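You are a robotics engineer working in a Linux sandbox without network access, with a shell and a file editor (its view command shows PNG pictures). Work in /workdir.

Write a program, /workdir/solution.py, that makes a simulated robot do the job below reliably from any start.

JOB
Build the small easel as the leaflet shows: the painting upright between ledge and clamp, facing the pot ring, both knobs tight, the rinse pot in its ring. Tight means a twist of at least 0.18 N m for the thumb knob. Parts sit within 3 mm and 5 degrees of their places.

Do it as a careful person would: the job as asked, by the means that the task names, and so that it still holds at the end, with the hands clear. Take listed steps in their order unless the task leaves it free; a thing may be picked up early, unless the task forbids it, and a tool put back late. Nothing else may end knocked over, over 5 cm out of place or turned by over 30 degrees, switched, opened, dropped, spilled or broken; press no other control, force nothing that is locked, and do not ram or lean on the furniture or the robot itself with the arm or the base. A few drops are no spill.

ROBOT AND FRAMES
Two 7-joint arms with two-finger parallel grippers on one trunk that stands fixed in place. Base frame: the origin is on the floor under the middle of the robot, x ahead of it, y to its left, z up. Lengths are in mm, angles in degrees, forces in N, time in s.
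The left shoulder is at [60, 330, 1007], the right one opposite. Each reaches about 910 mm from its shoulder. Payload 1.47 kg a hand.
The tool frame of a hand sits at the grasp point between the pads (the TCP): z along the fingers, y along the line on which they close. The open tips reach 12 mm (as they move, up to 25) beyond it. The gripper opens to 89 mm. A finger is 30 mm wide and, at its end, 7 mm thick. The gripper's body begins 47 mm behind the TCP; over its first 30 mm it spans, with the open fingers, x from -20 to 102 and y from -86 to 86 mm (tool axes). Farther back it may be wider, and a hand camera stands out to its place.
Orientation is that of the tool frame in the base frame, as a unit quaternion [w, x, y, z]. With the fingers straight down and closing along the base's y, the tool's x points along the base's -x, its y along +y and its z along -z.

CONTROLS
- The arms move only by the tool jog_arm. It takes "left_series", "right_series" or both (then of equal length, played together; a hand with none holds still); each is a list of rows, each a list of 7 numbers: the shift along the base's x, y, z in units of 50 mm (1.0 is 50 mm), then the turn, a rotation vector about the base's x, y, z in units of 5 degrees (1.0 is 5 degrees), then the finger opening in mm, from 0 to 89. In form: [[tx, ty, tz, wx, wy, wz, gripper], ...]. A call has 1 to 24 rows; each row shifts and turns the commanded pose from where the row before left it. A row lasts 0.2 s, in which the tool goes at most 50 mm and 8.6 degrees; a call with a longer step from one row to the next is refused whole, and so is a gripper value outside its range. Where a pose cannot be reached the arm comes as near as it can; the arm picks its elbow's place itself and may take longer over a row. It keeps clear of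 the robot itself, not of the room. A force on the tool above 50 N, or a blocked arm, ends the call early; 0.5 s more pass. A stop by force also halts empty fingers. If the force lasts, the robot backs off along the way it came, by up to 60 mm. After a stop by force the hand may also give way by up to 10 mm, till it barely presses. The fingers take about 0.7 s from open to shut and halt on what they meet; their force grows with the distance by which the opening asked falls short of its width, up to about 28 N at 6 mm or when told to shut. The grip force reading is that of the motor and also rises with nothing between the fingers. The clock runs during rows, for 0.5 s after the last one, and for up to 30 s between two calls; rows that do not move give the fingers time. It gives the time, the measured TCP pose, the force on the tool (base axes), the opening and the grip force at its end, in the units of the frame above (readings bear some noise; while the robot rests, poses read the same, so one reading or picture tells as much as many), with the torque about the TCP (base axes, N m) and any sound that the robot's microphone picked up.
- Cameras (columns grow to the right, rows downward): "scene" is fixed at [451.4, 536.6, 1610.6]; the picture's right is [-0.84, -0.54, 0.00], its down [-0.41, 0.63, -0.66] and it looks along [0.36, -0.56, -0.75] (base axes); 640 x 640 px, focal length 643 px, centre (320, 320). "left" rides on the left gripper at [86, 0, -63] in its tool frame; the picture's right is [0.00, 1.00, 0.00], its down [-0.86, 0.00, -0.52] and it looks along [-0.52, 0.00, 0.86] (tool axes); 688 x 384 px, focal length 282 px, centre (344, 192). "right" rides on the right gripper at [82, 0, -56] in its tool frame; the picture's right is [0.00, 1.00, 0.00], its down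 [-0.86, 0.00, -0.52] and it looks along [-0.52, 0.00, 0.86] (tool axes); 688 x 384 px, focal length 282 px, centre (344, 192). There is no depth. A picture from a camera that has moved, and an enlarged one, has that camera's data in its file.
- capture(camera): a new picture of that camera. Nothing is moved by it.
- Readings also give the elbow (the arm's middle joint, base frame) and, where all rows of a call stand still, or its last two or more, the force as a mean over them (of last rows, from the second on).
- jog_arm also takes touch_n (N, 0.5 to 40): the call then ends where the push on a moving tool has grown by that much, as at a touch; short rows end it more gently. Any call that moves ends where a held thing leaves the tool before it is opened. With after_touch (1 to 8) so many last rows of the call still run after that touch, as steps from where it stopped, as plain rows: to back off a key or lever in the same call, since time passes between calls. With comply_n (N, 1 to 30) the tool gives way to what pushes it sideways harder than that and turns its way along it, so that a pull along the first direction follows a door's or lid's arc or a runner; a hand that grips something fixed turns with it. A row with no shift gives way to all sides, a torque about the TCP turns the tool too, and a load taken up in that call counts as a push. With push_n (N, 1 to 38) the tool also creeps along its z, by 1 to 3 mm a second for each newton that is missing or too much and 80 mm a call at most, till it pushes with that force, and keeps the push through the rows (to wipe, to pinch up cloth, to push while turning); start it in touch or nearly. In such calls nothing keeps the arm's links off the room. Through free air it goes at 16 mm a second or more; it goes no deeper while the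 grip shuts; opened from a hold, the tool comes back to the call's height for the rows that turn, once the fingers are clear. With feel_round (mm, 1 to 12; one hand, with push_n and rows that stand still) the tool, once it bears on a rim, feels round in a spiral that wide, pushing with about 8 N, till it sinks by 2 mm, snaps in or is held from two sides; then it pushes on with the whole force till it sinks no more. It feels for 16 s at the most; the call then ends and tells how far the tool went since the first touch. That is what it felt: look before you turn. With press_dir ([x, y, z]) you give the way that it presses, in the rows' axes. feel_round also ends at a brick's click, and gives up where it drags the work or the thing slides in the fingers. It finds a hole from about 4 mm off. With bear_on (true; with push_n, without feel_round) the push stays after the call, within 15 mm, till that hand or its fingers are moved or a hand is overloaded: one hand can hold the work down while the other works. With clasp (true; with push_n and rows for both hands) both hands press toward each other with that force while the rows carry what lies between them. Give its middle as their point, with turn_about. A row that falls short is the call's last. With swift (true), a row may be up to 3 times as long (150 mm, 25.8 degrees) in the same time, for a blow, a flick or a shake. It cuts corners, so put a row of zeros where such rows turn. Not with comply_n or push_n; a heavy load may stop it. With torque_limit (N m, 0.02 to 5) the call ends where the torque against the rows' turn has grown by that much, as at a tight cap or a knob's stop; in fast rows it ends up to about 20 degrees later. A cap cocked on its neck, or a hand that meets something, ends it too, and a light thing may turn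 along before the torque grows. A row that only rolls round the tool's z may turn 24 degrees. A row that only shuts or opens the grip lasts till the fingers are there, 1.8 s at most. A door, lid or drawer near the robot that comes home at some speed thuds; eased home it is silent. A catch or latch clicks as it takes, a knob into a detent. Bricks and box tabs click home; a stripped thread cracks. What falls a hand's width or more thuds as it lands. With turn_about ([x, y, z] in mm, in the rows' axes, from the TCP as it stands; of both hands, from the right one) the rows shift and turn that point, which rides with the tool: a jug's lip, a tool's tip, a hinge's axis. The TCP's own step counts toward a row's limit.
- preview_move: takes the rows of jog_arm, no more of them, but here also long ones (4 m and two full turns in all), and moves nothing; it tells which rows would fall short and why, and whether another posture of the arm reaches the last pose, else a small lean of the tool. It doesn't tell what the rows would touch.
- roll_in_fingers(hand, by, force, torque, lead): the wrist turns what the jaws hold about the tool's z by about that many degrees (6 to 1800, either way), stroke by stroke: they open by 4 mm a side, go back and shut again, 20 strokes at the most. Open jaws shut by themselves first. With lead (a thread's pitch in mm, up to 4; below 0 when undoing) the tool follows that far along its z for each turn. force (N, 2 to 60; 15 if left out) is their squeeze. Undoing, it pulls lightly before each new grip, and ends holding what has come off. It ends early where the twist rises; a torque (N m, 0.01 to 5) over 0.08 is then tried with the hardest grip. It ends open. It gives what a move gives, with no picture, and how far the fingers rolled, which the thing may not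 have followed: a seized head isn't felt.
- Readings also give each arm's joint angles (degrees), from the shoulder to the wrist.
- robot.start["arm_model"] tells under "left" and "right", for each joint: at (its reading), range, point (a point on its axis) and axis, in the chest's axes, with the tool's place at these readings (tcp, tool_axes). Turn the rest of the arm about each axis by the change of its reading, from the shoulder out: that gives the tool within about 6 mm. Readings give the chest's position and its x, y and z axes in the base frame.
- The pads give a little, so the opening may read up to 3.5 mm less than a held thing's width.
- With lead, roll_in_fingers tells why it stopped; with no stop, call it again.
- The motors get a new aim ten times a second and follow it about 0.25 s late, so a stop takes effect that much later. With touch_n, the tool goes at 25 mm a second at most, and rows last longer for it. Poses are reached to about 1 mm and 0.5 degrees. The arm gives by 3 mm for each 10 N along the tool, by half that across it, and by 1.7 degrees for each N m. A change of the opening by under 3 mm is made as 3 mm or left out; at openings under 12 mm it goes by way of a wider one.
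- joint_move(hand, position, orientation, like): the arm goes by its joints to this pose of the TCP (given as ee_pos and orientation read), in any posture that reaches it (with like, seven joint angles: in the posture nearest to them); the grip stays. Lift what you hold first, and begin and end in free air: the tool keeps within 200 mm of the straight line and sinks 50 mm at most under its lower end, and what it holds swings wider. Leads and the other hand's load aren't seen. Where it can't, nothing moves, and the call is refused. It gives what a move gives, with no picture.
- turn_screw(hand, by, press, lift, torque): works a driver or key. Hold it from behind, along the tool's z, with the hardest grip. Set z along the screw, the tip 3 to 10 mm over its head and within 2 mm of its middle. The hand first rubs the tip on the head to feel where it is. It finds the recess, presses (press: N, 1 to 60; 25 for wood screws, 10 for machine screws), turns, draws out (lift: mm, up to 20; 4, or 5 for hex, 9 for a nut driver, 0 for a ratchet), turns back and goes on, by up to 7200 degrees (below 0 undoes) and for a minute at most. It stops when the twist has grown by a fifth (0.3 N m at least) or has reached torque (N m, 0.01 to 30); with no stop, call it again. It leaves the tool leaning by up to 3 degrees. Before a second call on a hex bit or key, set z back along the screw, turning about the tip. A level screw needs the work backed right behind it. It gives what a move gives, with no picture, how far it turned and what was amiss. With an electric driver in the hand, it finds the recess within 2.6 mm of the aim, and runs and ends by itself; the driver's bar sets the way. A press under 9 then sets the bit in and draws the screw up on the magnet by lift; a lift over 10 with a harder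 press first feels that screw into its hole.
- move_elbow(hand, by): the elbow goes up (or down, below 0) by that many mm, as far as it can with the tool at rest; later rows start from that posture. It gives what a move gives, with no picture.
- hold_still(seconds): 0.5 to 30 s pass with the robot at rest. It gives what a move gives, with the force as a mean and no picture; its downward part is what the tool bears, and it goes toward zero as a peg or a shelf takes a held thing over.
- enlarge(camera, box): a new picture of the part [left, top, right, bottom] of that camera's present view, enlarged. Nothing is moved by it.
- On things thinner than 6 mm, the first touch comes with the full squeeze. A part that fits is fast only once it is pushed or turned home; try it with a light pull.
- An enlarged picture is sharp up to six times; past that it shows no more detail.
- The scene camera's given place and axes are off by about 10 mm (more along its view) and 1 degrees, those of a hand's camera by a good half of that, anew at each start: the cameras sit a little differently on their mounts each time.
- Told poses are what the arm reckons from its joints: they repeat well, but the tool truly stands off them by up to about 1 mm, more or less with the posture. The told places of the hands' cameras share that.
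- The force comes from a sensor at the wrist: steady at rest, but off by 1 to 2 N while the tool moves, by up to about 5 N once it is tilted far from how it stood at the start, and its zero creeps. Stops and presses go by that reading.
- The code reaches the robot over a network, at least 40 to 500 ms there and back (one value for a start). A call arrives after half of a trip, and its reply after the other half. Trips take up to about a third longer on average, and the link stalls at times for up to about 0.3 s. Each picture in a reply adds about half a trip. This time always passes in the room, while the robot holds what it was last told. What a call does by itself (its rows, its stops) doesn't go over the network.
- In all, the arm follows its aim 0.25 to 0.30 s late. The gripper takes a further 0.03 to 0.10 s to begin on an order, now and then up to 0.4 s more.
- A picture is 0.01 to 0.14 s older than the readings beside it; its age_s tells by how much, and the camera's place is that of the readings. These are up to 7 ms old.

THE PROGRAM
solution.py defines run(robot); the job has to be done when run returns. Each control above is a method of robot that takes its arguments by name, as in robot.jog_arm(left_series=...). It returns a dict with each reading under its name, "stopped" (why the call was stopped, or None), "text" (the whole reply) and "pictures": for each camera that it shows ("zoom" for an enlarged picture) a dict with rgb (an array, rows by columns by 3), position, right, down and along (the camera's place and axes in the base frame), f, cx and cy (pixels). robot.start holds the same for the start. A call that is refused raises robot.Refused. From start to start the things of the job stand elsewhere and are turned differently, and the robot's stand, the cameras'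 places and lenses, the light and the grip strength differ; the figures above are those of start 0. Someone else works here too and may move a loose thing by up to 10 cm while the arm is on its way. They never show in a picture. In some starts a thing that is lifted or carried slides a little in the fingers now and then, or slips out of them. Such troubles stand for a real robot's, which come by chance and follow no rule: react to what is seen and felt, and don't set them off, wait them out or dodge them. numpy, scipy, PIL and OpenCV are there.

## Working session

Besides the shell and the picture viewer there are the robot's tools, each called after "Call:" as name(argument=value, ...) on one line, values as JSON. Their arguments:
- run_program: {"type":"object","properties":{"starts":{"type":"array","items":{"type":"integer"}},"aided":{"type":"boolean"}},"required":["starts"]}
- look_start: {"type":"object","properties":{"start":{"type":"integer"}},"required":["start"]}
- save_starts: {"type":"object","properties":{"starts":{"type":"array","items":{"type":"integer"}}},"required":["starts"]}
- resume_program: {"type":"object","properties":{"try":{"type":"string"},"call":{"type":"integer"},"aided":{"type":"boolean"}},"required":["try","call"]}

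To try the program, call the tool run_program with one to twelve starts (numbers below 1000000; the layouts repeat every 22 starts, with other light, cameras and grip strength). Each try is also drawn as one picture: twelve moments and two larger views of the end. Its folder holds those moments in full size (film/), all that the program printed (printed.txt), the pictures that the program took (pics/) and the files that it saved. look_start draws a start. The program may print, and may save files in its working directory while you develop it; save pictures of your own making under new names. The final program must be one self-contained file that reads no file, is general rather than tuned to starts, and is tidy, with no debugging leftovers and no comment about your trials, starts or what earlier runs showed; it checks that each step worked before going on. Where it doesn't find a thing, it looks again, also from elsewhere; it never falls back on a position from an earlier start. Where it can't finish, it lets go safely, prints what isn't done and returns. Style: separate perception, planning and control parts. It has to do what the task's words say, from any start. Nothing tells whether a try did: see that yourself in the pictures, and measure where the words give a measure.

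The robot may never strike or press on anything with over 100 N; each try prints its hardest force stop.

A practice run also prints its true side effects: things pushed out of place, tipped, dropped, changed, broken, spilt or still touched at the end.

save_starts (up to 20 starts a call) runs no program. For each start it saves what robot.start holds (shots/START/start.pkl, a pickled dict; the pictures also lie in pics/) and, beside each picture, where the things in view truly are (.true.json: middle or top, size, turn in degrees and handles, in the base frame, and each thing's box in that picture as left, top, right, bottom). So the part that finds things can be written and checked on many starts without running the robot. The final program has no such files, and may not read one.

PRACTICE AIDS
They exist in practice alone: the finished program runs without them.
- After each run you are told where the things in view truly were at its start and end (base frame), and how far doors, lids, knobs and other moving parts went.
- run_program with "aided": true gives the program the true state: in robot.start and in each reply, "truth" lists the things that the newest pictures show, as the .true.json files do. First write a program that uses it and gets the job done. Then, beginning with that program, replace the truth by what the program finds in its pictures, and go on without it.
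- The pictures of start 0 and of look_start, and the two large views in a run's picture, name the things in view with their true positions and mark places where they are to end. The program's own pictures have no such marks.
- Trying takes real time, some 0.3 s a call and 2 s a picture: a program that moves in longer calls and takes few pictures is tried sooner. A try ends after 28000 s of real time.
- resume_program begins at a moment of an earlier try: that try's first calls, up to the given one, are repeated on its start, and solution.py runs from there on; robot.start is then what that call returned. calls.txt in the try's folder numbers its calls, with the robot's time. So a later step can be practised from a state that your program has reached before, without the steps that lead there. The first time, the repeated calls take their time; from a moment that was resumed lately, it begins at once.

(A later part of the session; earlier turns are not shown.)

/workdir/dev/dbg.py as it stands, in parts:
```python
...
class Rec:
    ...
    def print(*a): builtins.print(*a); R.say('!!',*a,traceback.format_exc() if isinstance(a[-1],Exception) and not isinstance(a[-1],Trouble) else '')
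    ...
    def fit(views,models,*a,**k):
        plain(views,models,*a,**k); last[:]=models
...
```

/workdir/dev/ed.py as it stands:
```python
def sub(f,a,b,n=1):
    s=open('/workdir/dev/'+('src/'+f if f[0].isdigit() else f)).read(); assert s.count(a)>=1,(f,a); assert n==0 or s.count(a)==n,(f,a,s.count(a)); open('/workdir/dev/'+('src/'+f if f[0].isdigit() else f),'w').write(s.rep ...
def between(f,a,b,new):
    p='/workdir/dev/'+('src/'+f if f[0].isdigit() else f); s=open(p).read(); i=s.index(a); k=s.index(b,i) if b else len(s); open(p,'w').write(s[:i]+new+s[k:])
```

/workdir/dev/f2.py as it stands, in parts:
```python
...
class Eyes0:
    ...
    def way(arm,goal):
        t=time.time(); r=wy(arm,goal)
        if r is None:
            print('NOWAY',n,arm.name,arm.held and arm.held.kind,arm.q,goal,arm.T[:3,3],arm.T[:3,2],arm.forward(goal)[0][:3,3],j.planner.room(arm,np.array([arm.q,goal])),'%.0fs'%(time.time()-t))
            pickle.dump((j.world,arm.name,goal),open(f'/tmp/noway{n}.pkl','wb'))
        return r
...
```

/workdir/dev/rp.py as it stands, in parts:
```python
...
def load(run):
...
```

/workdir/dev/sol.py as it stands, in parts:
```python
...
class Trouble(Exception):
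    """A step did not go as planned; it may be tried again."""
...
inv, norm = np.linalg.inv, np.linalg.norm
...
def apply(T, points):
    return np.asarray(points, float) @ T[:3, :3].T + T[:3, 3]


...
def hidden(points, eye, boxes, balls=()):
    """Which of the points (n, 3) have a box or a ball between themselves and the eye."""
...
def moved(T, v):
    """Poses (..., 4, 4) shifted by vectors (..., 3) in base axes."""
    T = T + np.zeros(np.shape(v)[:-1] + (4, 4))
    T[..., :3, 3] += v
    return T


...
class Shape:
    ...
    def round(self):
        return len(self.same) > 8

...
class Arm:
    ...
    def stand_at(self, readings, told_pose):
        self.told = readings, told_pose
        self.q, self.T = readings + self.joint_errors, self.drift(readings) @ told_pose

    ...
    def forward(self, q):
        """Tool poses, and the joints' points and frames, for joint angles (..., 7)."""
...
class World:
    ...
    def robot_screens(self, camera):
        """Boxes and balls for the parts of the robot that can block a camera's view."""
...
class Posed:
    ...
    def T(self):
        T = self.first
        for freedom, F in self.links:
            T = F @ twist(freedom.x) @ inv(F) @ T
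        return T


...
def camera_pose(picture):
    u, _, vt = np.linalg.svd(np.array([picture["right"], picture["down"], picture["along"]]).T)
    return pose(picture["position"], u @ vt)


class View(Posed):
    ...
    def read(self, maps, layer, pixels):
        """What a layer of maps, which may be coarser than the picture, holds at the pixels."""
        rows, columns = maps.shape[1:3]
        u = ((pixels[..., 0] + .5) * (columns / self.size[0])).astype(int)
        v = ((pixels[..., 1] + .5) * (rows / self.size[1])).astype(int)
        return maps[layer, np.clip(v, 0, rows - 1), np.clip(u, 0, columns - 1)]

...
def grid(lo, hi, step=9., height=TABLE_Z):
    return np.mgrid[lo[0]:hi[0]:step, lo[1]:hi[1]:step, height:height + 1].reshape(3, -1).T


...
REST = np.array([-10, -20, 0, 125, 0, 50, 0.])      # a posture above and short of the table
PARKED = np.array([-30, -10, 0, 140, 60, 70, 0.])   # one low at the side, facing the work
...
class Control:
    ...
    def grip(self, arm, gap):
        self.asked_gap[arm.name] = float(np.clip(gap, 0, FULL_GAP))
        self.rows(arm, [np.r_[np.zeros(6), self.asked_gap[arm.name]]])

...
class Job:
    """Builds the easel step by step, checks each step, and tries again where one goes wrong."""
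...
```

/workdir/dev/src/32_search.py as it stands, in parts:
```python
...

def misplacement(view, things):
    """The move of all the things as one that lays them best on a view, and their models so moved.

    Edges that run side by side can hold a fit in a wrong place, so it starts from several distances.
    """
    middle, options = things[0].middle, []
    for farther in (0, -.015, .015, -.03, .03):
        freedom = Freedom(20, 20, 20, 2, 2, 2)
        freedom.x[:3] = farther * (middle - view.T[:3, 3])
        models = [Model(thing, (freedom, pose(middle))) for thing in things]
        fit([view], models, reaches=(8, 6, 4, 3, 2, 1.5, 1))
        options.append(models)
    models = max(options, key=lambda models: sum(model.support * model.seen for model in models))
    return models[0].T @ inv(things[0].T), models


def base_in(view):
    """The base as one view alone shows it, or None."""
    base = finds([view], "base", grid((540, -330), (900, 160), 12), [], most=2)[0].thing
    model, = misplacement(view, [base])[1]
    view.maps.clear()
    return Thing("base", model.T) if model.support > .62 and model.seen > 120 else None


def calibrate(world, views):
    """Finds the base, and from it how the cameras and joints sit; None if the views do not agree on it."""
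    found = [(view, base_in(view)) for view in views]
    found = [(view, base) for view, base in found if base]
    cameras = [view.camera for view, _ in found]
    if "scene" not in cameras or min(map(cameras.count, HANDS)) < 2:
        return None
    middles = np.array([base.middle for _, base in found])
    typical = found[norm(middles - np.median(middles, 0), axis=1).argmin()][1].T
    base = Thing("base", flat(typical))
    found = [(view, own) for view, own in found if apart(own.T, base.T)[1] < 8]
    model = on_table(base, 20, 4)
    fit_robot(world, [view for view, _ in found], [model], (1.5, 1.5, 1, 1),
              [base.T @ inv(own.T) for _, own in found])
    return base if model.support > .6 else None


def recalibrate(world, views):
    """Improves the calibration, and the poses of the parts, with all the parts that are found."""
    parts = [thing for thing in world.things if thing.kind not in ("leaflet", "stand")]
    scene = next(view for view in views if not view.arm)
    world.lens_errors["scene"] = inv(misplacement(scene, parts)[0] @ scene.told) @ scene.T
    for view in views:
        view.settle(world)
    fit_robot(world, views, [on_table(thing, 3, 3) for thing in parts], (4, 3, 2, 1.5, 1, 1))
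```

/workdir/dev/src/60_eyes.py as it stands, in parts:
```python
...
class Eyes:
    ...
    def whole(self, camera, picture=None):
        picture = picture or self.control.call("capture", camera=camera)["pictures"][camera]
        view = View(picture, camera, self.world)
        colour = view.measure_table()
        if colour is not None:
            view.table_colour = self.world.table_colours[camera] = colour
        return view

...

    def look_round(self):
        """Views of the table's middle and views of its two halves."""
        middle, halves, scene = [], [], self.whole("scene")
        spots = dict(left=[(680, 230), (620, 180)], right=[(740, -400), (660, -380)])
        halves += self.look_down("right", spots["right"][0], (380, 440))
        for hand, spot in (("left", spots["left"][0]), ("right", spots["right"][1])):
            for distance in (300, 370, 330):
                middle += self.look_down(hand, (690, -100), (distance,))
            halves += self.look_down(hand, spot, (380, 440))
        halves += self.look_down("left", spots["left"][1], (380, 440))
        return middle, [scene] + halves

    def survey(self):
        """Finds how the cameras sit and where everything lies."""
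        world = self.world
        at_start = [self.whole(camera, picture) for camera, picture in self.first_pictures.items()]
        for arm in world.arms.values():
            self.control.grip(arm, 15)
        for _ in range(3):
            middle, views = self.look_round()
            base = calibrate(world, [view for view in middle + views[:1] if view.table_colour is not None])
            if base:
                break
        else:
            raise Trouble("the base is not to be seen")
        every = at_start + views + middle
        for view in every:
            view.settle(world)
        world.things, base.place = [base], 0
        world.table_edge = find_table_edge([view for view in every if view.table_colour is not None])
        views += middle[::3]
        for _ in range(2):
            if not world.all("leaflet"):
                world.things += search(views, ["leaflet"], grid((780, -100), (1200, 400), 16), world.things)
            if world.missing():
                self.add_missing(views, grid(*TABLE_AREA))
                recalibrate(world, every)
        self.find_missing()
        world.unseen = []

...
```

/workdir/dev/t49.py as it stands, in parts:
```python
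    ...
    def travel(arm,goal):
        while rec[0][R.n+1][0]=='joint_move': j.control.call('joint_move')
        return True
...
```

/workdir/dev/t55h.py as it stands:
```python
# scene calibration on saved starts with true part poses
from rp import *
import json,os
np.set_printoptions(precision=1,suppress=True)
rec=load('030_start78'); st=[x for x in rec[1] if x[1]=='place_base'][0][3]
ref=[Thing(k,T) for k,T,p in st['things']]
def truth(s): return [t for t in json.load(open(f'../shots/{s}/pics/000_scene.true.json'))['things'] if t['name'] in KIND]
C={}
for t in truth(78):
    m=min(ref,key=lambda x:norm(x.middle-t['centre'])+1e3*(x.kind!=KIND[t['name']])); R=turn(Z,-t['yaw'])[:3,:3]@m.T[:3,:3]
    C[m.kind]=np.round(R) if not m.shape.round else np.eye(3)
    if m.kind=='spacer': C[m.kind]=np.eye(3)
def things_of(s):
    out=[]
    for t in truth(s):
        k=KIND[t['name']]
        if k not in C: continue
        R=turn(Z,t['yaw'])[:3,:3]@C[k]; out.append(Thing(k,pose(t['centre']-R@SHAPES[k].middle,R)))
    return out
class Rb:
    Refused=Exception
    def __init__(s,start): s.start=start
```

```bash
cd /workdir/dev; export OMP_NUM_THREADS=1 OPENBLAS_NUM_THREADS=1; cat > t57.py <<'E'
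exec(open('t55h.py').read())
for s in sys.argv[1:]:
    j=Job(Rb(pickle.load(open(f'../shots/{s}/start.pkl','rb')))); W=j.world; ts=things_of(s); eye=camera_pose(j.eyes.first_pictures['scene'])[:3,3]
    pts=np.vstack([apply(t.T,t.shape.edges[:,:3]) for t in ts]); area=grid((490,-550),(900,400),20)
    def hid(): b,balls=W.robot_screens('scene'); return hidden(pts,eye,b,balls).mean(),hidden(area,eye,b,balls).mean()
    h0=hid(); ways=[]
    for a in W.arms.values():
        a.gap=15; w=j.planner.way(a,PARKED); ways.append(None if w is None else len(w)); a.stand_at(PARKED,a.forward(PARKED)[0])
    print(s,eye.round(),'start %.2f %.2f parked %.2f %.2f'%(*h0,*hid()),ways,[a.T[:3,3].round() for a in W.arms.values()] if s=='0' else '')
E
python3 t57.py $(seq 0 19) $(seq 1000 1019); cat f2.py | head -60
```

```text
0 [ 451.  537. 1611.] start 0.02 0.08 parked 0.00 0.01 [1, 1] [array([466., 358., 965.]), array([ 466., -359.,  965.])]
1 [ 140.  481. 1698.] start 0.00 0.08 parked 0.01 0.04 [1, 1] 
2 [ 415. -685. 1658.] start 0.00 0.01 parked 0.00 0.02 [1, 1] 
3 [ 365. -864. 1388.] start 0.00 0.00 parked 0.04 0.09 [1, 1] 
4 [ 471. -744. 1580.] start 0.00 0.03 parked 0.00 0.01 [1, 1] 
5 [ 527.  662. 1475.] start 0.00 0.00 parked 0.00 0.00 [1, 1] 
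6 [ 595.  564. 1565.] start 0.00 0.00 parked 0.00 0.00 [1, 1] 
7 [ 181.  763. 2304.] start 0.08 0.13 parked 0.00 0.03 [1, 1] 
8 [ 358.  569. 1528.] start 0.09 0.18 parked 0.00 0.03 [1, 1] 
9 [ 714.  853. 1402.] start 0.00 0.00 parked 0.00 0.00 [1, 1] 
10 [ 693. -847. 1443.] start 0.00 0.00 parked 0.00 0.00 [1, 1] 
11 [ 364.  696. 1688.] start 0.00 0.04 parked 0.00 0.02 [1, 1] 
12 [ 492. -719. 1547.] start 0.00 0.02 parked 0.00 0.01 [1, 1] 
13 [ 372.  638. 1722.] start 0.00 0.02 parked 0.00 0.02 [1, 1] 
14 [ 141.  479. 1702.] start 0.02 0.04 parked 0.06 0.04 [1, 1] 
15 [ 409. -625. 1580.] start 0.00 0.03 parked 0.02 0.02 [1, 1] 
16 [ 565.  845. 1595.] start 0.00 0.00 parked 0.00 0.00 [1, 1] 
17 [ 660.  621. 1616.] start 0.00 0.00 parked 0.00 0.00 [1, 1] 
18 [ 341.  583. 1444.] start 0.00 0.00 parked 0.07 0.04 [1, 1] 
19 [ 572. -859. 1464.] start 0.00 0.00 parked 0.00 0.00 [1, 1] 
1000 [ 664. -866. 1424.] start 0.00 0.00 parked 0.00 0.00 [1, 1] 
1001 [ 490.  524. 1560.] start 0.00 0.01 parked 0.00 0.00 [1, 1] 
1002 [ 628. -802. 1508.] start 0.00 0.00 parked 0.00 0.00 [1, 1] 
1003 [ 465.  548. 1594.] start 0.01 0.04 parked 0.00 0.01 [1, 1] 
1004 [ 422. -566. 1715.] start 0.00 0.00 parked 0.00 0.02 [1, 1] 
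1005 [ 442.  908. 1985.] start 0.07 0.06 parked 0.00 0.01 [1, 1] 
1006 [ 438. 1083. 1587.] start 0.00 0.00 parked 0.02 0.03 [1, 1] 
1007 [ 664.  554. 1672.] start 0.00 0.00 parked 0.00 0.00 [1, 1] 
1008 [ 268.  539. 1934.] start 0.19 0.28 parked 0.00 0.03 [1, 1] 
1009 [ 276. -798. 1410.] start 0.05 0.05 parked 0.30 0.30 [1, 1] 
1010 [ 343. -604. 1641.] start 0.13 0.16 parked 0.02 0.04 [1, 1] 
1011 [ 342.  564. 1480.] start 0.01 0.02 parked 0.01 0.04 [1, 1] 
1012 [ 303. -710. 1521.] start 0.07 0.08 parked 0.03 0.08 [1, 1] 
1013 [ 466. -711. 1591.] start 0.00 0.00 parked 0.00 0.01 [1, 1] 
1014 [ 273.  502. 1555.] start 0.14 0.15 parked 0.06 0.04 [1, 1] 
1015 [ 210.  553. 1699.] start 0.12 0.10 parked 0.00 0.04 [1, 1] 
1016 [ 639. -670. 1742.] start 0.00 0.00 parked 0.00 0.00 [1, 1] 
1017 [ 400.  620. 1486.] start 0.09 0.10 parked 0.00 0.02 [1, 1] 
1018 [ 395. -804. 1494.] start 0.00 0.00 parked 0.02 0.03 [1, 1] 
1019 [ 188.  932. 1544.] start 0.10 0.08 parked 0.29 0.26 [1, 1] 
# job logic on the kinematic fake, vision stubbed
import sys; from fake import *
import traceback,os
class Eyes0:
    def __init__(s,c,n): s.world=c.world; s.n=n
    def survey(s):
        s.world.things=world_of(s.n).things+[Thing('leaflet',shift(865,200,740)@turn(Z,-90))]; s.world.unseen=[]; s.world.one('base').place=0
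    base_lost=False
    def inspect(s,t): return []
    def __getattr__(s,k): return lambda *a,**kw: True
def main(n):
    f=Fake(n); f.roll_in_fingers=lambda **k: f.reply(stopped='twist',**{'fingers rolled':2200}); j=Job(f); j.feel_for_stud=lambda arm,seat: j.lower(arm,seat)<5; j.work_down=lambda *a:None; j.start_thread=lambda *a:True; j.eyes=Eyes0(j.control,n); out=[]
    co=j.control.close_on; rel=j.control.release
    def close_on(arm,thing,grasp): f.width[arm.name]=grasp.width; return co(arm,thing,grasp)
    def release(arm,gap): f.width[arm.name]=0; return rel(arm,gap)
    j.control.close_on=close_on; j.control.release=release
    pk=j.pick
    def pick(m):
        out.append('%s%s%s:%s%.0f'%(m.thing.kind[:3],'>' if m.seat.on_table else '','^%.0f'%np.degrees(np.arccos(unit(m.pick.poses[-1][:3,3]-m.pick.poses[-3][:3,3])[2])) if m.hook else '',m.arm.name[0],m.cost)+(str(m.seat.T[:2,3].round()) if m.seat.on_table and m.thing.kind!='base' else '')); return pk(m)
    rl=j.planner.relay
    def relay(thing,seat,*lim):
        t=time.time(); m=rl(thing,seat,*lim); out.append('[relay %s %.0fs]'%(thing.kind,time.time()-t))
        if not m and not lim:
            P=j.planner; print('NO RELAY',n,thing.kind,thing.middle,j.world.one('base').T[:2,3],yaw_of(j.world.one('base').T[:,0]),{a.name:(len(P.options(a,thing,Seat(thing.T),P.grasps(thing))),len(P.options(a,thing,seat,P.grasps(thing)))) for a in j.world.arms.values()}); raise KeyError
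        return m
    j.planner.relay=relay
    wy=j.planner.way
    def way(arm,goal):
        t=time.time(); r=wy(arm,goal)
        if r is None:
            print('NOWAY',n,arm.name,arm.held and arm.held.kind,arm.q,goal,arm.T[:3,3],arm.T[:3,2],arm.forward(goal)[0][:3,3],j.planner.room(arm,np.array([arm.q,goal])),'%.0fs'%(time.time()-t))
            pickle.dump((j.world,arm.name,goal),open(f'/tmp/noway{n}.pkl','wb'))
        return r
    j.planner.way=way
    lv=j.leave
    def leave(m,number,travel=0):
        if m.thing.kind=='knob': out.append('J7=%.0f'%(m.arm.q[6]*m.arm.sense))
        lv(m,number,travel)
        if 'adj' in os.environ: out.append('adj+' if j.planner.adjusting(m.thing,seat_for(j.world,m.thing.kind,number)) else 'ADJ-')
    j.leave=leave
    nd=j.planner.nudging
    def nudging(*a):
        r=nd(*a); out.append('n:%s%.1f'%(r[0].name[0],r[1].cost) if r else 'NUDGE-'); return r
    j.planner.nudging=nudging
    def all_nudges():
        s=seat_for(j.world,'painting',0)
        for side in(1,-1): j.nudge(s,(side*90,0,60),-side*X,(40,55,70),0,6)
        j.nudge(s,(0,-7,100),Y,(25,40,55),2.5,2.5); j.nudge(seat_for(j.world,'clamp',0),(0,-31.7,20),Y-Z,(0,),3,4); return True
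    j.look_over=all_nudges
    j.pick=pick; t=time.time()
    try: j.run()
    except KeyError: pass
    except Exception: print(traceback.format_exc()[-900:])
    print(n,j.world.one('base').T[:2,3],round(yaw_of(j.world.one('base').T[:,0])),*out,'calls',f.n,'sim %.0f real %.0f'%(f.t,time.time()-t),flush=True)
for n in map(int,sys.argv[1:]): main(n)
```

```bash
cd /workdir/dev; export OMP_NUM_THREADS=1 OPENBLAS_NUM_THREADS=1; cat > /tmp/e.py <<'E'
from ed import *
sub('32_search.py','''def misplacement(view, things):
    """The move of all the things as one that lays them best on a view, and their models so moved.

    Edges that run side by side can hold a fit in a wrong place, so it starts from several distances.
    """''','''def misplacement(views, things):
    """The one move of all the things that lays them best on views from one place; also their models.

    Edges that run side by side can hold a fit in a wrong place, so it starts from several distances.
    """''')
sub('32_search.py','(middle - view.T[:3, 3])\n        models','(middle - views[0].T[:3, 3])\n        models')
sub('32_search.py','fit([view], models, reaches=(8, 6','fit(views, models, reaches=(8, 6')
sub('32_search.py','misplacement(view, [base])','misplacement([view], [base])')
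sub('32_search.py','''    scene = next(view for view in views if not view.arm)
    world.lens_errors["scene"] = inv(misplacement(scene, parts)[0] @ scene.told) @ scene.T
''','''    scenes = [view for view in views if not view.arm]
    world.lens_errors["scene"] = inv(misplacement(scenes, parts)[0] @ scenes[0].told) @ scenes[0].T
''')
sub('60_eyes.py','''    def look_round(self):
        """Views of the table's middle and views of its two halves."""
        middle, halves, scene = [], [], self.whole("scene")
        spots''','''    def look_round(self, aside):
        """A scene view with the arms in the posture `aside`; views of the table's middle, and its halves."""
        for arm in self.world.arms.values():
            self.control.travel(arm, aside)
        scene, middle, halves = self.whole("scene"), [], []
        spots''')
sub('60_eyes.py','return middle, [scene] + halves','return scene, middle, halves')
between('60_eyes.py','        at_start = [self.whole','        for view in every:','''        at_start = {camera: self.whole(camera, picture) for camera, picture in self.first_pictures.items()}
        for arm in world.arms.values():
            self.control.grip(arm, 15)
        for aside in (PARKED, REST, PARKED):
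            scene, middle, halves = self.look_round(aside)
            base = calibrate(world, [at_start["scene"], scene, *middle])
            if base:
                break
        else:
            raise Trouble("the base is not to be seen")
        every = [*at_start.values(), scene, *halves, *middle]
        views = [at_start["scene"], scene, *halves, *middle[::3]]
''')
sub('60_eyes.py','''        views += middle[::3]
''','')
sub('32_search.py','found = [(view, base_in(view)) for view in views]','found = [(view, base_in(view)) for view in views if view.table_colour is not None]')
E
PYTHONPATH=. python3 /tmp/e.py; ./build.sh dbg.py; sed -n '/def look_round/,/def add_missing/p' src/60_eyes.py; python3 t49.py 030_start78 030_start75; cat src/40_planning.py
```

```text
2775 ../solution.py
    def look_round(self, aside):
        """A scene view with the arms in the posture `aside`; views of the table's middle, and its halves."""
        for arm in self.world.arms.values():
            self.control.travel(arm, aside)
        scene, middle, halves = self.whole("scene"), [], []
        spots = dict(left=[(680, 230), (620, 180)], right=[(740, -400), (660, -380)])
        halves += self.look_down("right", spots["right"][0], (380, 440))
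        for hand, spot in (("left", spots["left"][0]), ("right", spots["right"][1])):
            for distance in (300, 370, 330):
                middle += self.look_down(hand, (690, -100), (distance,))
            halves += self.look_down(hand, spot, (380, 440))
        halves += self.look_down("left", spots["left"][1], (380, 440))
        return scene, middle, halves

    def survey(self):
        """Finds how the cameras sit and where everything lies."""
        world = self.world
        at_start = {camera: self.whole(camera, picture) for camera, picture in self.first_pictures.items()}
        for arm in world.arms.values():
            self.control.grip(arm, 15)
        for aside in (PARKED, REST, PARKED):
            scene, middle, halves = self.look_round(aside)
            base = calibrate(world, [at_start["scene"], scene, *middle])
            if base:
                break
        else:
            raise Trouble("the base is not to be seen")
        every = [*at_start.values(), scene, *halves, *middle]
        views = [at_start["scene"], scene, *halves, *middle[::3]]
        for view in every:
            view.settle(world)
        world.things, base.place = [base], 0
        world.table_edge = find_table_edge([view for view in every if view.table_colour is not None])
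        for _ in range(2):
            if not world.all("leaflet"):
                world.things += search(views, ["leaflet"], grid((780, -100), (1200, 400), 16), world.things)
            if world.missing():
                self.add_missing(views, grid(*TABLE_AREA))
                recalibrate(world, every)
        self.find_missing()
        world.unseen = []

    def add_missing(self, views, spots, rests=USUAL_WAY):
030_start78 cpu 60 mem 338 missing [] leaflet 1 scene [ -8.3  -3.4 -17.2   0.6  -0.5  -0.2] was [-25.  -22.5 -10.8  -0.2   0.3  -0.5] sup 0.90
    bas 0.2/0 lea 99.0/99 cla 0.3/0 led 0.3/0 pai 2.6/1 sta 1.8/1 mas 0.3/0 rai 0.5/0 pot 0.4/11 mas 0.3/0 spa 0.4/1 kno 0.6/6 spa 5.5/3 kno 0.2/11
030_start75 cpu 63 mem 368 missing [] leaflet 1 scene [ 8.2  2.5  5.   0.6  0.1 -0.1] was [ 7.9  2.6  5.   0.6  0.1 -0.1] sup 0.84
    bas 0.1/0 lea 1.7/0 cla 0.0/0 led 0.1/0 pai 0.2/0 sta 0.9/1 mas 0.1/0 pot 0.1/0 rai 0.1/0 mas 0.0/0 spa 0.1/0 kno 0.1/3 kno 0.0/3 spa 0.1/0
# ======================================================================================
# Planning: grasps, postures and free ways
# ======================================================================================
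Grasp = namedtuple("Grasp", "T width cost")             # T: the tool in the part's frame
Route = namedtuple("Route", "poses postures out cost")  # in to a seat, then out by the shift `out`
Move = namedtuple("Move", "arm thing grasp seat pick place cost hook", defaults=[None])
OPEN_TO_PICK, OPEN_TO_LEAVE = 22., 14.      # the fingers open this much beyond a part's width
LIFT = 55.
AWKWARD = 9.                # a move that costs more is better made in two stages
LEVEL = ("base", "pot")     # these are carried level


class Seat:
    """A pose that a part has or is to get, and the way into it as shifts from that pose."""

    def __init__(self, T, way=(Z * LIFT,), on_table=True, straight=False, guided=0.):
        self.T, self.way, self.on_table = T, list(way), on_table
        self.straight = straight    # the tool has to point along the part's axis
        self.guided = guided        # from this height down, the part runs on a mast or in a socket
        self.up = unit(way[-1])

    def turned(self, S):
        return Seat(self.T @ S, self.way, self.on_table, self.straight, self.guided)

    def shifts(self, spacing=45.):
        return spread(self.way + [np.zeros(3)], spacing)


def seat_for(world, kind, number):
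    """The seat of a part on the easel as it now stands; there are two each for some kinds."""
    base = world.one("base").T
    if kind == "pot":
        return Seat(base @ RING, [Z * 40, Z * 20], False)
    if kind == "mast":
        T = (base @ MAST_FRAME @ shift(MAST_X * (1, -1)[number], 0, -17) @ turn(X, -MAST_PLAY)
             @ shift(z=-16.7))
        return Seat(T, [T[:3, 2] * 62, T[:3, 2] * 41], False, guided=15)
    masts = {mast.place: mast.T for mast in world.all("mast") if mast.mounted}
    feet, marks = (np.array([apply(masts[k], Z * z) for k in (0, 1)])
                   for z in (0, max(HEIGHTS[kind], MAST_WOOD)))
    if kind in ("spacer", "knob"):
        feet, marks = feet[[number]], marks[[number]]
    up = unit(marks.mean(0) - feet.mean(0))
    T = frame(feet.mean(0) + up * HEIGHTS[kind], base[:3, 1], up)
    if kind == "painting":
        return Seat(T @ shift(y=-18), [up * 35 - T[:3, 1] * 25, up * 15], False)
    clear = MAST_TIP + 6 - HEIGHTS[kind]
    return Seat(T, [up * (clear + 16), up * clear], False, kind == "knob",
                MAST_WOOD - 13 - HEIGHTS[kind])


def entry_of(thing, seat):
    """The point to look at when a part is about to go into its seat."""
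    middle = apply(seat.T, thing.shape.middle) + seat.way[-1]
    return middle - seat.up * dict(mast=130, painting=50).get(thing.kind, 15)


def cheapest(moves):
    return min(filter(None, moves), key=lambda move: move.cost, default=None)


def first_of(moves):
    return next(filter(None, moves), None)


def spread(points, spacing):
    """Points along a broken line, its corners included."""
    return np.array([points[0]] + [a + (b - a) * t for a, b in zip(points, points[1:]) for t in
                                   np.linspace(0, 1, int(norm(b - a) / spacing) + 2)[1:]])


def padded(balls):
    """Balls with a margin that grows with their size: the fingers are known best."""
    return balls + np.clip(balls[..., 3:] * .3, 1.5, 12) * [0, 0, 0, 1]


def strain(q):
    """How awkward postures are."""
    beyond = np.maximum(0, np.maximum(EASY_LOW - q, q - EASY_HIGH))
    across = np.maximum(0, q[..., 0] - 55) * (q[..., 1] > -10)     # the elbow is before the chest
    folded = np.maximum(0, 15 - q[..., 5])                          # the wrist is bent backward
    return (((beyond / 13) ** 2).sum(-1) + (across / 20) ** 2 + (folded / 25) ** 2
            + (q[..., 2] / 90) ** 2 + (q[..., 4] / 200) ** 2)


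def stretch_cost(arm, T):
    """A quick guess at the strain of tool poses, from the wrist's distance alone."""
    axis = T[..., :3, 2]
    v = arm.shoulder - T[..., :3, 3] + (LINKS[5, 2] + LINKS[6, 2]) * axis
    far = np.hypot((v * axis).sum(-1), norm(np.cross(v, axis), axis=-1) + LINKS[5, 0])
    cost = (np.maximum(far - 600, 0) / 25) ** 2 + (np.maximum(330 - far, 0) / 40) ** 2
    return np.where(far < 646, cost, np.inf)


def grasps_of(shape, arm, grips=None):
    """The ways to hold a part, rated by how much of the pads bears and how far from its middle."""
    grasps = []
    for axis, width, points in grips or shape.grips:
        tip = finger_tip(width)
        around = frame((0, 0, 0), Z if abs(axis[2]) < .9 else X, axis)
        aims = [around[:3, :3] @ heading(angle) for angle in np.arange(0, 360, 7.5)]
        T = np.array([frame((0, 0, 0), side * axis, aim) for aim in aims for side in (-1, 1)])
        T = np.concatenate([moved(T, point - (tip - depth) * T[:, :3, 2])
                            for point in points for depth in (-11, -8, -4, 0, 4, 8, 13)])
        pads = np.array([(x, 0, tip - z, 0) for x in np.arange(-14, 15, 2)
                         for z in np.arange(1, 32, 2)], float)
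        spots = carried(T, pads)[..., :3]
        bears = box_distances(spots, shape.boxes).min(-1) < 0
        count = np.maximum(bears.sum(1), 1)
        lever = norm((spots * bears[..., None]).sum(1) / count[:, None] - shape.middle, axis=1)
        aside = (pads[:, 0] * bears).sum(1) / count
        cost = (1 + (lever / 70) ** 2) * 100 / count + (aside / 8) ** 2
        if shape.round:     # the pads have to bear across the part's axis
            inner = (np.abs(pads[:, 0]) < 11) & (pads[:, 2] < tip - 4)
            count *= (bears & inner & (norm(spots[..., :2], axis=-1) < 1.5)).any(1)
        body = arm.hand_balls(width)
        free = clearance(carried(T, padded(body[body[:, 2] < tip - 45])), shape.boxes) > 0
        grasps += [Grasp(T[k], width, cost[k]) for k in np.flatnonzero(free & (count >= 28))]
    return grasps


class Planner:
    """Works out where the arms can go in the world as it is believed to be."""

    def __init__(self, world):
        self.world = world
        self.known_grasps = {}
        self.refused = {hand: [] for hand in HANDS}     # postures, each with the other arm's
        self.missed = []                                # tool poses at which a grip failed
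        self.chance = np.random.default_rng(0)

    def grasps(self, thing):
        if thing.kind not in self.known_grasps:
            self.known_grasps[thing.kind] = grasps_of(thing.shape, self.world.arms["left"])
        return self.known_grasps[thing.kind]

    def bar(self, arm, q):
        self.refused[arm.name].append(np.r_[q, self.world.arms[OTHER[arm.name]].q])

    def barred(self, arm, q):
        """Which of the postures q (..., 7) the robot has refused with the other arm as it is."""
        refused = np.reshape(self.refused[arm.name], (-1, 14))
        still = np.abs(refused[:, 7:] - self.world.arms[OTHER[arm.name]].q).max(1) < 12
        return (np.abs(q[..., None, :] - refused[still, :7]).max(-1) < 12).any(-1)

    def ways_out(self, seat, T):
        """Shifts by which open hands at the poses T might leave a seat."""
        up = np.broadcast_to(seat.up, T[..., :3, 2].shape)
        if seat.on_table:
            return [up * LIFT]
        back = -T[..., :3, 2]
        aside = back - up * (back * up).sum(-1, keepdims=True)
        return [back * 60, unit(unit(aside) + .5 * up) * 65]

    def rate_hands(self, arm, thing, seat, grasps):
        """For each grasp, a guess at the cost of the hand at a seat, and its best way out."""
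        others = self.world.boxes(without=[thing])
        everything = others + thing.boxes(seat.T)
        T = seat.T @ np.array([grasp.T for grasp in grasps])
        widths = np.array([grasp.width for grasp in grasps])
        shifts = seat.shifts(25.)
        cost = stretch_cost(arm, moved(T[:, None], shifts[[0, -1]])).max(1)
        misses = sum((norm(T[:, :3, 3] - M[:3, 3], axis=1) < 12) & (T[:, :3, 2] @ M[:3, 2] > .97)
                     for M in self.missed) * seat.on_table
        cost = np.where((T[:, 2, 2] > .3) | (misses > 1), np.inf, cost + 2 * misses)
        if seat.straight:   # turned so that the wrist has half a turn of screwing before it
            away = unit(seat.T[:3, 3] - arm.shoulder)
            cost[(T[:, :3, 2] @ seat.T[:3, 2] > -.999) | (T[:, :3, 1] @ away < .5)] = np.inf
        outs = np.zeros((len(T), 3))
        for width in set(widths):
            shut = padded(arm.hand_balls(width))
            opened = padded(arm.hand_balls(width + (OPEN_TO_PICK if seat.on_table else OPEN_TO_LEAVE)))
            left = np.flatnonzero(np.isfinite(cost) & (widths == width))
            room = np.full(len(T), 99.)
            for balls, v, boxes in [(shut, shifts[-1], others), (opened, shifts[-1], everything)] + [
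                    (shut, v, others) for v in shifts[:-1]]:
                if len(left):
                    room[left] = np.minimum(room[left], clearance(carried(moved(T[left], v), balls), boxes))
                    cost[left[room[left] < 0]] = np.inf
                    left = left[room[left] >= 0]
            best = np.full(len(left), -np.inf)
            for out in self.ways_out(seat, T[left]) if len(left) else []:
                gaps = [clearance(carried(moved(T[left], out * t), opened), everything)
                        for t in (.2, .45, .7, 1)]
                usable = (np.min(gaps, 0) >= 0) & np.isfinite(stretch_cost(arm, moved(T[left], out)))
                better = usable & (gaps[-1] > best)
                best[better], outs[left[better]] = gaps[-1][better], out[better]
            cost[left] += np.where(best > 4, .5 / (1 + room[left]), np.inf)
        return cost, outs

    def chain(self, arm, poses, near=None):
        """The best postures along tool poses, and their cost; None where there are none."""
        def worth(q):
            return strain(q) + (0 if near is None else (np.abs(q - near).max(-1) / 160) ** 2)
        q = arm.inverse(poses[0])
        q = q[~self.barred(arm, q)]
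        q = q[np.argsort(worth(q))[:60:5]]
        if not len(q):
            return None
        chains, fine = [], np.ones(len(q), bool)
        for T in poses:
            q, arrived = arm.follow(q, T)
            fine &= arrived & ((q > JOINT_LOW + 4) & (q < JOINT_HIGH - 4)).all(1) & (q[:, 3] > 27)
            if not fine.any():
                return None
            chains.append(q)
        chains = np.stack(chains, 1)[fine]
        room = clearance(padded(arm.link_balls(chains))[..., 3:, :], self.world.boxes()).min(1)
        cost = worth(chains[:, 0]) / 2 + strain(chains).max(1) / 2 + 8 / (4 + np.maximum(room, 0))
        cost[(room < 0) | (chains[:, 0, 3] > 150) | (chains[:, 0, 5] > 120)] = np.inf
        return (chains[cost.argmin()], cost.min()) if np.isfinite(cost.min()) else None

    def route(self, arm, seat, G, out, near=None):
        """The postures for going into a seat, with the tool at G in the part's frame, and out."""
        poses = moved(seat.T @ G, np.vstack([seat.shifts(), out / 2, out]))
        found = self.chain(arm, poses, near)
        return found and Route(poses, found[0], out, found[1])

    def options(self, arm, thing, seat, grasps):
        """Every (cost, grasp, way out) that suits the hand at a seat, best first."""
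        cost, outs = self.rate_hands(arm, thing, seat, grasps)
        return sorted(((cost[k] + grasps[k].cost, grasps[k], outs[k])
                       for k in np.flatnonzero(np.isfinite(cost))), key=lambda option: option[0])

    def direct_move(self, thing, seat, origin=None, grasps=None, turns=None, enough=8):
        """The best way to bring a part into a seat with one grasp, or None."""
        origin, pairs = origin or Seat(thing.T), []
        for arm in self.world.arms.values():
            picks = self.options(arm, thing, origin, grasps or self.grasps(thing))[:400]
            for S in (turns or thing.shape.same) if picks else []:
                goal = seat.turned(S)
                cost, outs = self.rate_hands(arm, thing, goal, [pick[1] for pick in picks])
                pairs += [(picks[k][0] + cost[k], arm, picks[k][1], goal, picks[k][2], outs[k])
                          for k in np.flatnonzero(np.isfinite(cost))]
        moves, tried = [], []
        for guess, arm, grasp, goal, up, out in sorted(pairs, key=lambda pair: pair[0]):
            ends = np.r_[(origin.T @ grasp.T)[:3, :3].ravel(), (goal.T @ grasp.T)[:3, :3].ravel(),
                         grasp.T[:3, 3] / 150, arm.sense]
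            if tried and norm(np.array(tried) - ends, axis=1).min() < .2:
                continue
            tried.append(ends)
            pick = self.route(arm, origin, grasp.T, up)
            place = pick and self.route(arm, goal, grasp.T, out, near=pick.postures[-1])
            if place:
                halfway = arm.forward((pick.postures[-1] + place.postures[0]) / 2)[0]
                swerve = apart(halfway, blend(pick.poses[-1], place.poses[0], .5))[1]
                cost = guess + pick.cost + place.cost + (swerve / (15 if thing.kind in LEVEL else 70)) ** 2
                moves.append(Move(arm, thing, grasp, goal, pick, place, cost))
            if len(moves) >= enough or len(tried) >= 60:
                break
        return cheapest(moves)

    def adjusting(self, thing, seat):
        """The move that takes hold of a mounted part and sets it right in its seat, or None."""
        lifted = [seat.up * 3]
        return self.direct_move(thing, Seat(seat.T, lifted, False, seat.straight),
                                Seat(thing.T, lifted, False), turns=[np.eye(4)])

    def nudging(self, spot, way, slants):
        """An arm and its route for touching a spot with its shut fingers, or None.

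        The tip moves along `way`, and the tool slants from that by one of the given angles.
        """
        side, boxes, options = frame((0, 0, 0), Z, way), self.world.boxes(), []
        T = np.array([side @ turn(heading(azimuth), slant) @ turn(Z, roll) for slant in slants
                      for azimuth in range(0, 360 if slant else 1, 30) for roll in range(0, 360, 15)])
        T = T[T[:, 2, 2] < 0]
        for arm in self.world.arms.values():
            balls = arm.hand_balls(0)
            tips = carried(T, balls[balls[:, 3] < 4])
            tips = tips[..., :3] + tips[..., 3:] * way
            ahead = tips @ way
            leading = (ahead > ahead.max(1, keepdims=True) - .1)[..., None]
            on = moved(T, spot - (tips * leading).sum(1) / leading.sum(1))
            poses = moved(on[:, None], np.outer((-35, 0), way))
            room = clearance(carried(poses, padded(balls[balls[:, 3] > 4])), boxes).min(1)
            cost = stretch_cost(arm, poses).max(1) + 6 / np.maximum(room, 1e-3)
            for k in np.argsort(cost)[:30]:
                found = cost[k] < 20 and self.chain(arm, poses[k], near=arm.q)
                if found:
                    options.append((arm, Route(poses[k], found[0], -35 * way, cost[k] + found[1])))
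        return min(options, key=lambda option: option[1].cost, default=None)

    def placing(self, arm, seat):
        """The move that brings what an arm holds into a seat, or None."""
        grasp = Grasp(inv(arm.in_hand), arm.gap, 0.)
        for cost, _, out in self.options(arm, arm.held, seat, [grasp]):
            place = self.route(arm, seat, grasp.T, out, near=arm.q)
            return place and Move(arm, arm.held, grasp, seat, None, place, cost + place.cost)
        return None

    def spare_places(self, thing, most=30):
        """Poses on free parts of the table, those in easy reach of both arms and off its edge first."""
        shape, boxes = thing.shape, self.world.boxes(without=[thing])[1:]
        spots = grid((self.world.table_edge + 50, -520), (800, 340), 20)
        reach = np.max([norm(spots - arm.shoulder, axis=1) for arm in self.world.arms.values()], 0)
        rests = shape.rests[ANY_WAY if shape.rest_like(thing.T) and thing.kind != "painting" else USUAL_WAY]
        places = []
        for spot in spots[np.argsort(reach + 1.6 * np.maximum(0, self.world.table_edge + 110 - spots[:, 0]))]:
            T = (pose(spot) @ turn(Z, self.chance.uniform(0, 360))
                 @ rests[self.chance.integers(len(rests)) * (len(places) % 2)])
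            balls = carried(T, shape.balls)
            if (balls[:, 0].min() > self.world.table_edge + 25 and clearance(balls, boxes) > 30
                    and all(sum(apart(T, other)) > 50 for other in places)):
                places.append(T)
                if len(places) == most:
                    break
        return places

    def relay(self, thing, seat, limit=np.inf):
        """A move to a place from which a part can be brought to its seat at a cost within the limit."""
        def uprightness(T):
            return max((T @ S)[2, :3] @ thing.shape.rests[0][2, :3] for S in thing.shape.same)
        righting = None
        for T in self.spare_places(thing):
            first = self.direct_move(thing, Seat(T), enough=3)
            second = first and self.direct_move(thing, seat, Seat(T), enough=3)
            if second and max(first.cost, second.cost) < limit:
                return first
            if first and uprightness(T) > uprightness(thing.T) + .5:
                righting = righting or first
        return righting

    def clearing(self, thing):
        """A move that takes a close neighbour of a part to a free place, or None."""
        balls = carried(thing.T, thing.shape.balls)
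        for other in self.world.standing(without=[thing]):
            if (not other.mounted and other.kind not in ("painting", "stand", "leaflet")
                    and clearance(balls, other.boxes()) < 25):
                move = first_of(self.direct_move(other, Seat(T), enough=3) for T in self.spare_places(other))
                if move:
                    return move
        return None

    def putting_down(self, arm):
        """A move that sets down what an arm holds on a free part of the table, or None."""
        places = self.spare_places(arm.held, 120)
        for drop, T, S in itertools.product((0, 5, 12), places, arm.held.shape.same):
            move = self.placing(arm, Seat(moved(T @ S, Z * drop)))
            if move:
                return move._replace(seat=Seat(T @ S))
        return None

    def towing(self, base):
        """A move that drags the base by its ring toward the robot, or None."""
        boxes = self.world.boxes(without=[base])[1:]
        grasps = grasps_of(base.shape, self.world.arms["left"], RING_GRIPS)
        goals = [moved(base.T, (-60, y, 0)) for y in (0, 10, -10, 20, -20)]
        goal = max(goals, key=lambda T: min(clearance(carried(T, base.shape.balls), boxes), 15))
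        return self.direct_move(base, Seat(goal), grasps=grasps)

    def hook(self, move, front, tilt):
        """The route on which the far finger tips the painting forward into a move's grasp."""
        arm, T, G = move.arm, move.thing.T, move.grasp.T
        others, best = self.world.boxes(without=[move.thing]), None
        dip = 130 - apply(G, [(x, 0, finger_tip(50)) for x in (-16, 16)])[:, 2].min()
        corner = shift(0, -front * 8.5, 130)
        for pitch, gap in itertools.product(tilt + np.arange(0, 36, 6), (44, 56, 68, 80)):
            start = (T @ corner @ turn(X, -front * pitch) @ inv(corner)
                     @ moved(G, (0, front * (gap / 2 - 11), dip - 17)))
            poses = [moved(start, Z * z) for z in (LIFT, 25, 10)]
            poses = np.array(poses + [blend(start, move.pick.poses[-3], t) for t in np.linspace(0, 1, 5)]
                             + list(move.pick.poses[-2:]))
            hand = carried(poses, arm.hand_balls(gap))
            if clearance(hand[:4], move.thing.boxes()).min() > 1.5 and clearance(hand, others).min() > 10:
                found = self.chain(arm, poses, near=move.pick.postures[0])
                if found and (not best or found[1] + pitch / 30 + gap / 60 < best[0].cost):
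                    best = Route(poses, found[0], move.pick.out, found[1] + pitch / 30 + gap / 60), gap
        return best

    def tilting_move(self, painting, seat):
        """The move for a painting that is out of reach till it is tipped forward with its stand."""
        to_robot = self.world.arms["right"].shoulder - painting.middle
        front = np.sign(to_robot @ painting.T[:3, 1])
        pivot, moves = shift(0, front * 35, -STAND_FOOT), []
        for tilt in range(6, 33, 4):
            T = painting.T @ pivot @ turn(X, -front * tilt) @ inv(pivot)
            move = self.direct_move(painting, seat, Seat(T, [T[:3, 2] * LIFT]), enough=4)
            hook = move and self.hook(move, front, tilt)
            if hook:
                cost = move.cost - move.pick.cost + hook[0].cost + tilt / 8
                moves.append(move._replace(pick=hook[0], hook=hook[1], cost=cost))
        return cheapest(moves)

    def next_move(self, things, seat):
        """The best move that brings one of the things into the seat, or else nearer to that."""
        def best(plan, *limit):
            return cheapest(plan(thing, seat, *limit) for thing in things)
        move = best(self.direct_move)
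        if things[0].kind == "painting":
            move = move or best(self.tilting_move)
        elif move and move.cost > AWKWARD:
            move = best(self.relay, AWKWARD - 3) or move
        move = move or best(self.relay) or first_of(map(self.clearing, things))
        if not move:
            raise Trouble(f"the {things[0].kind} cannot be reached")
        return move
```

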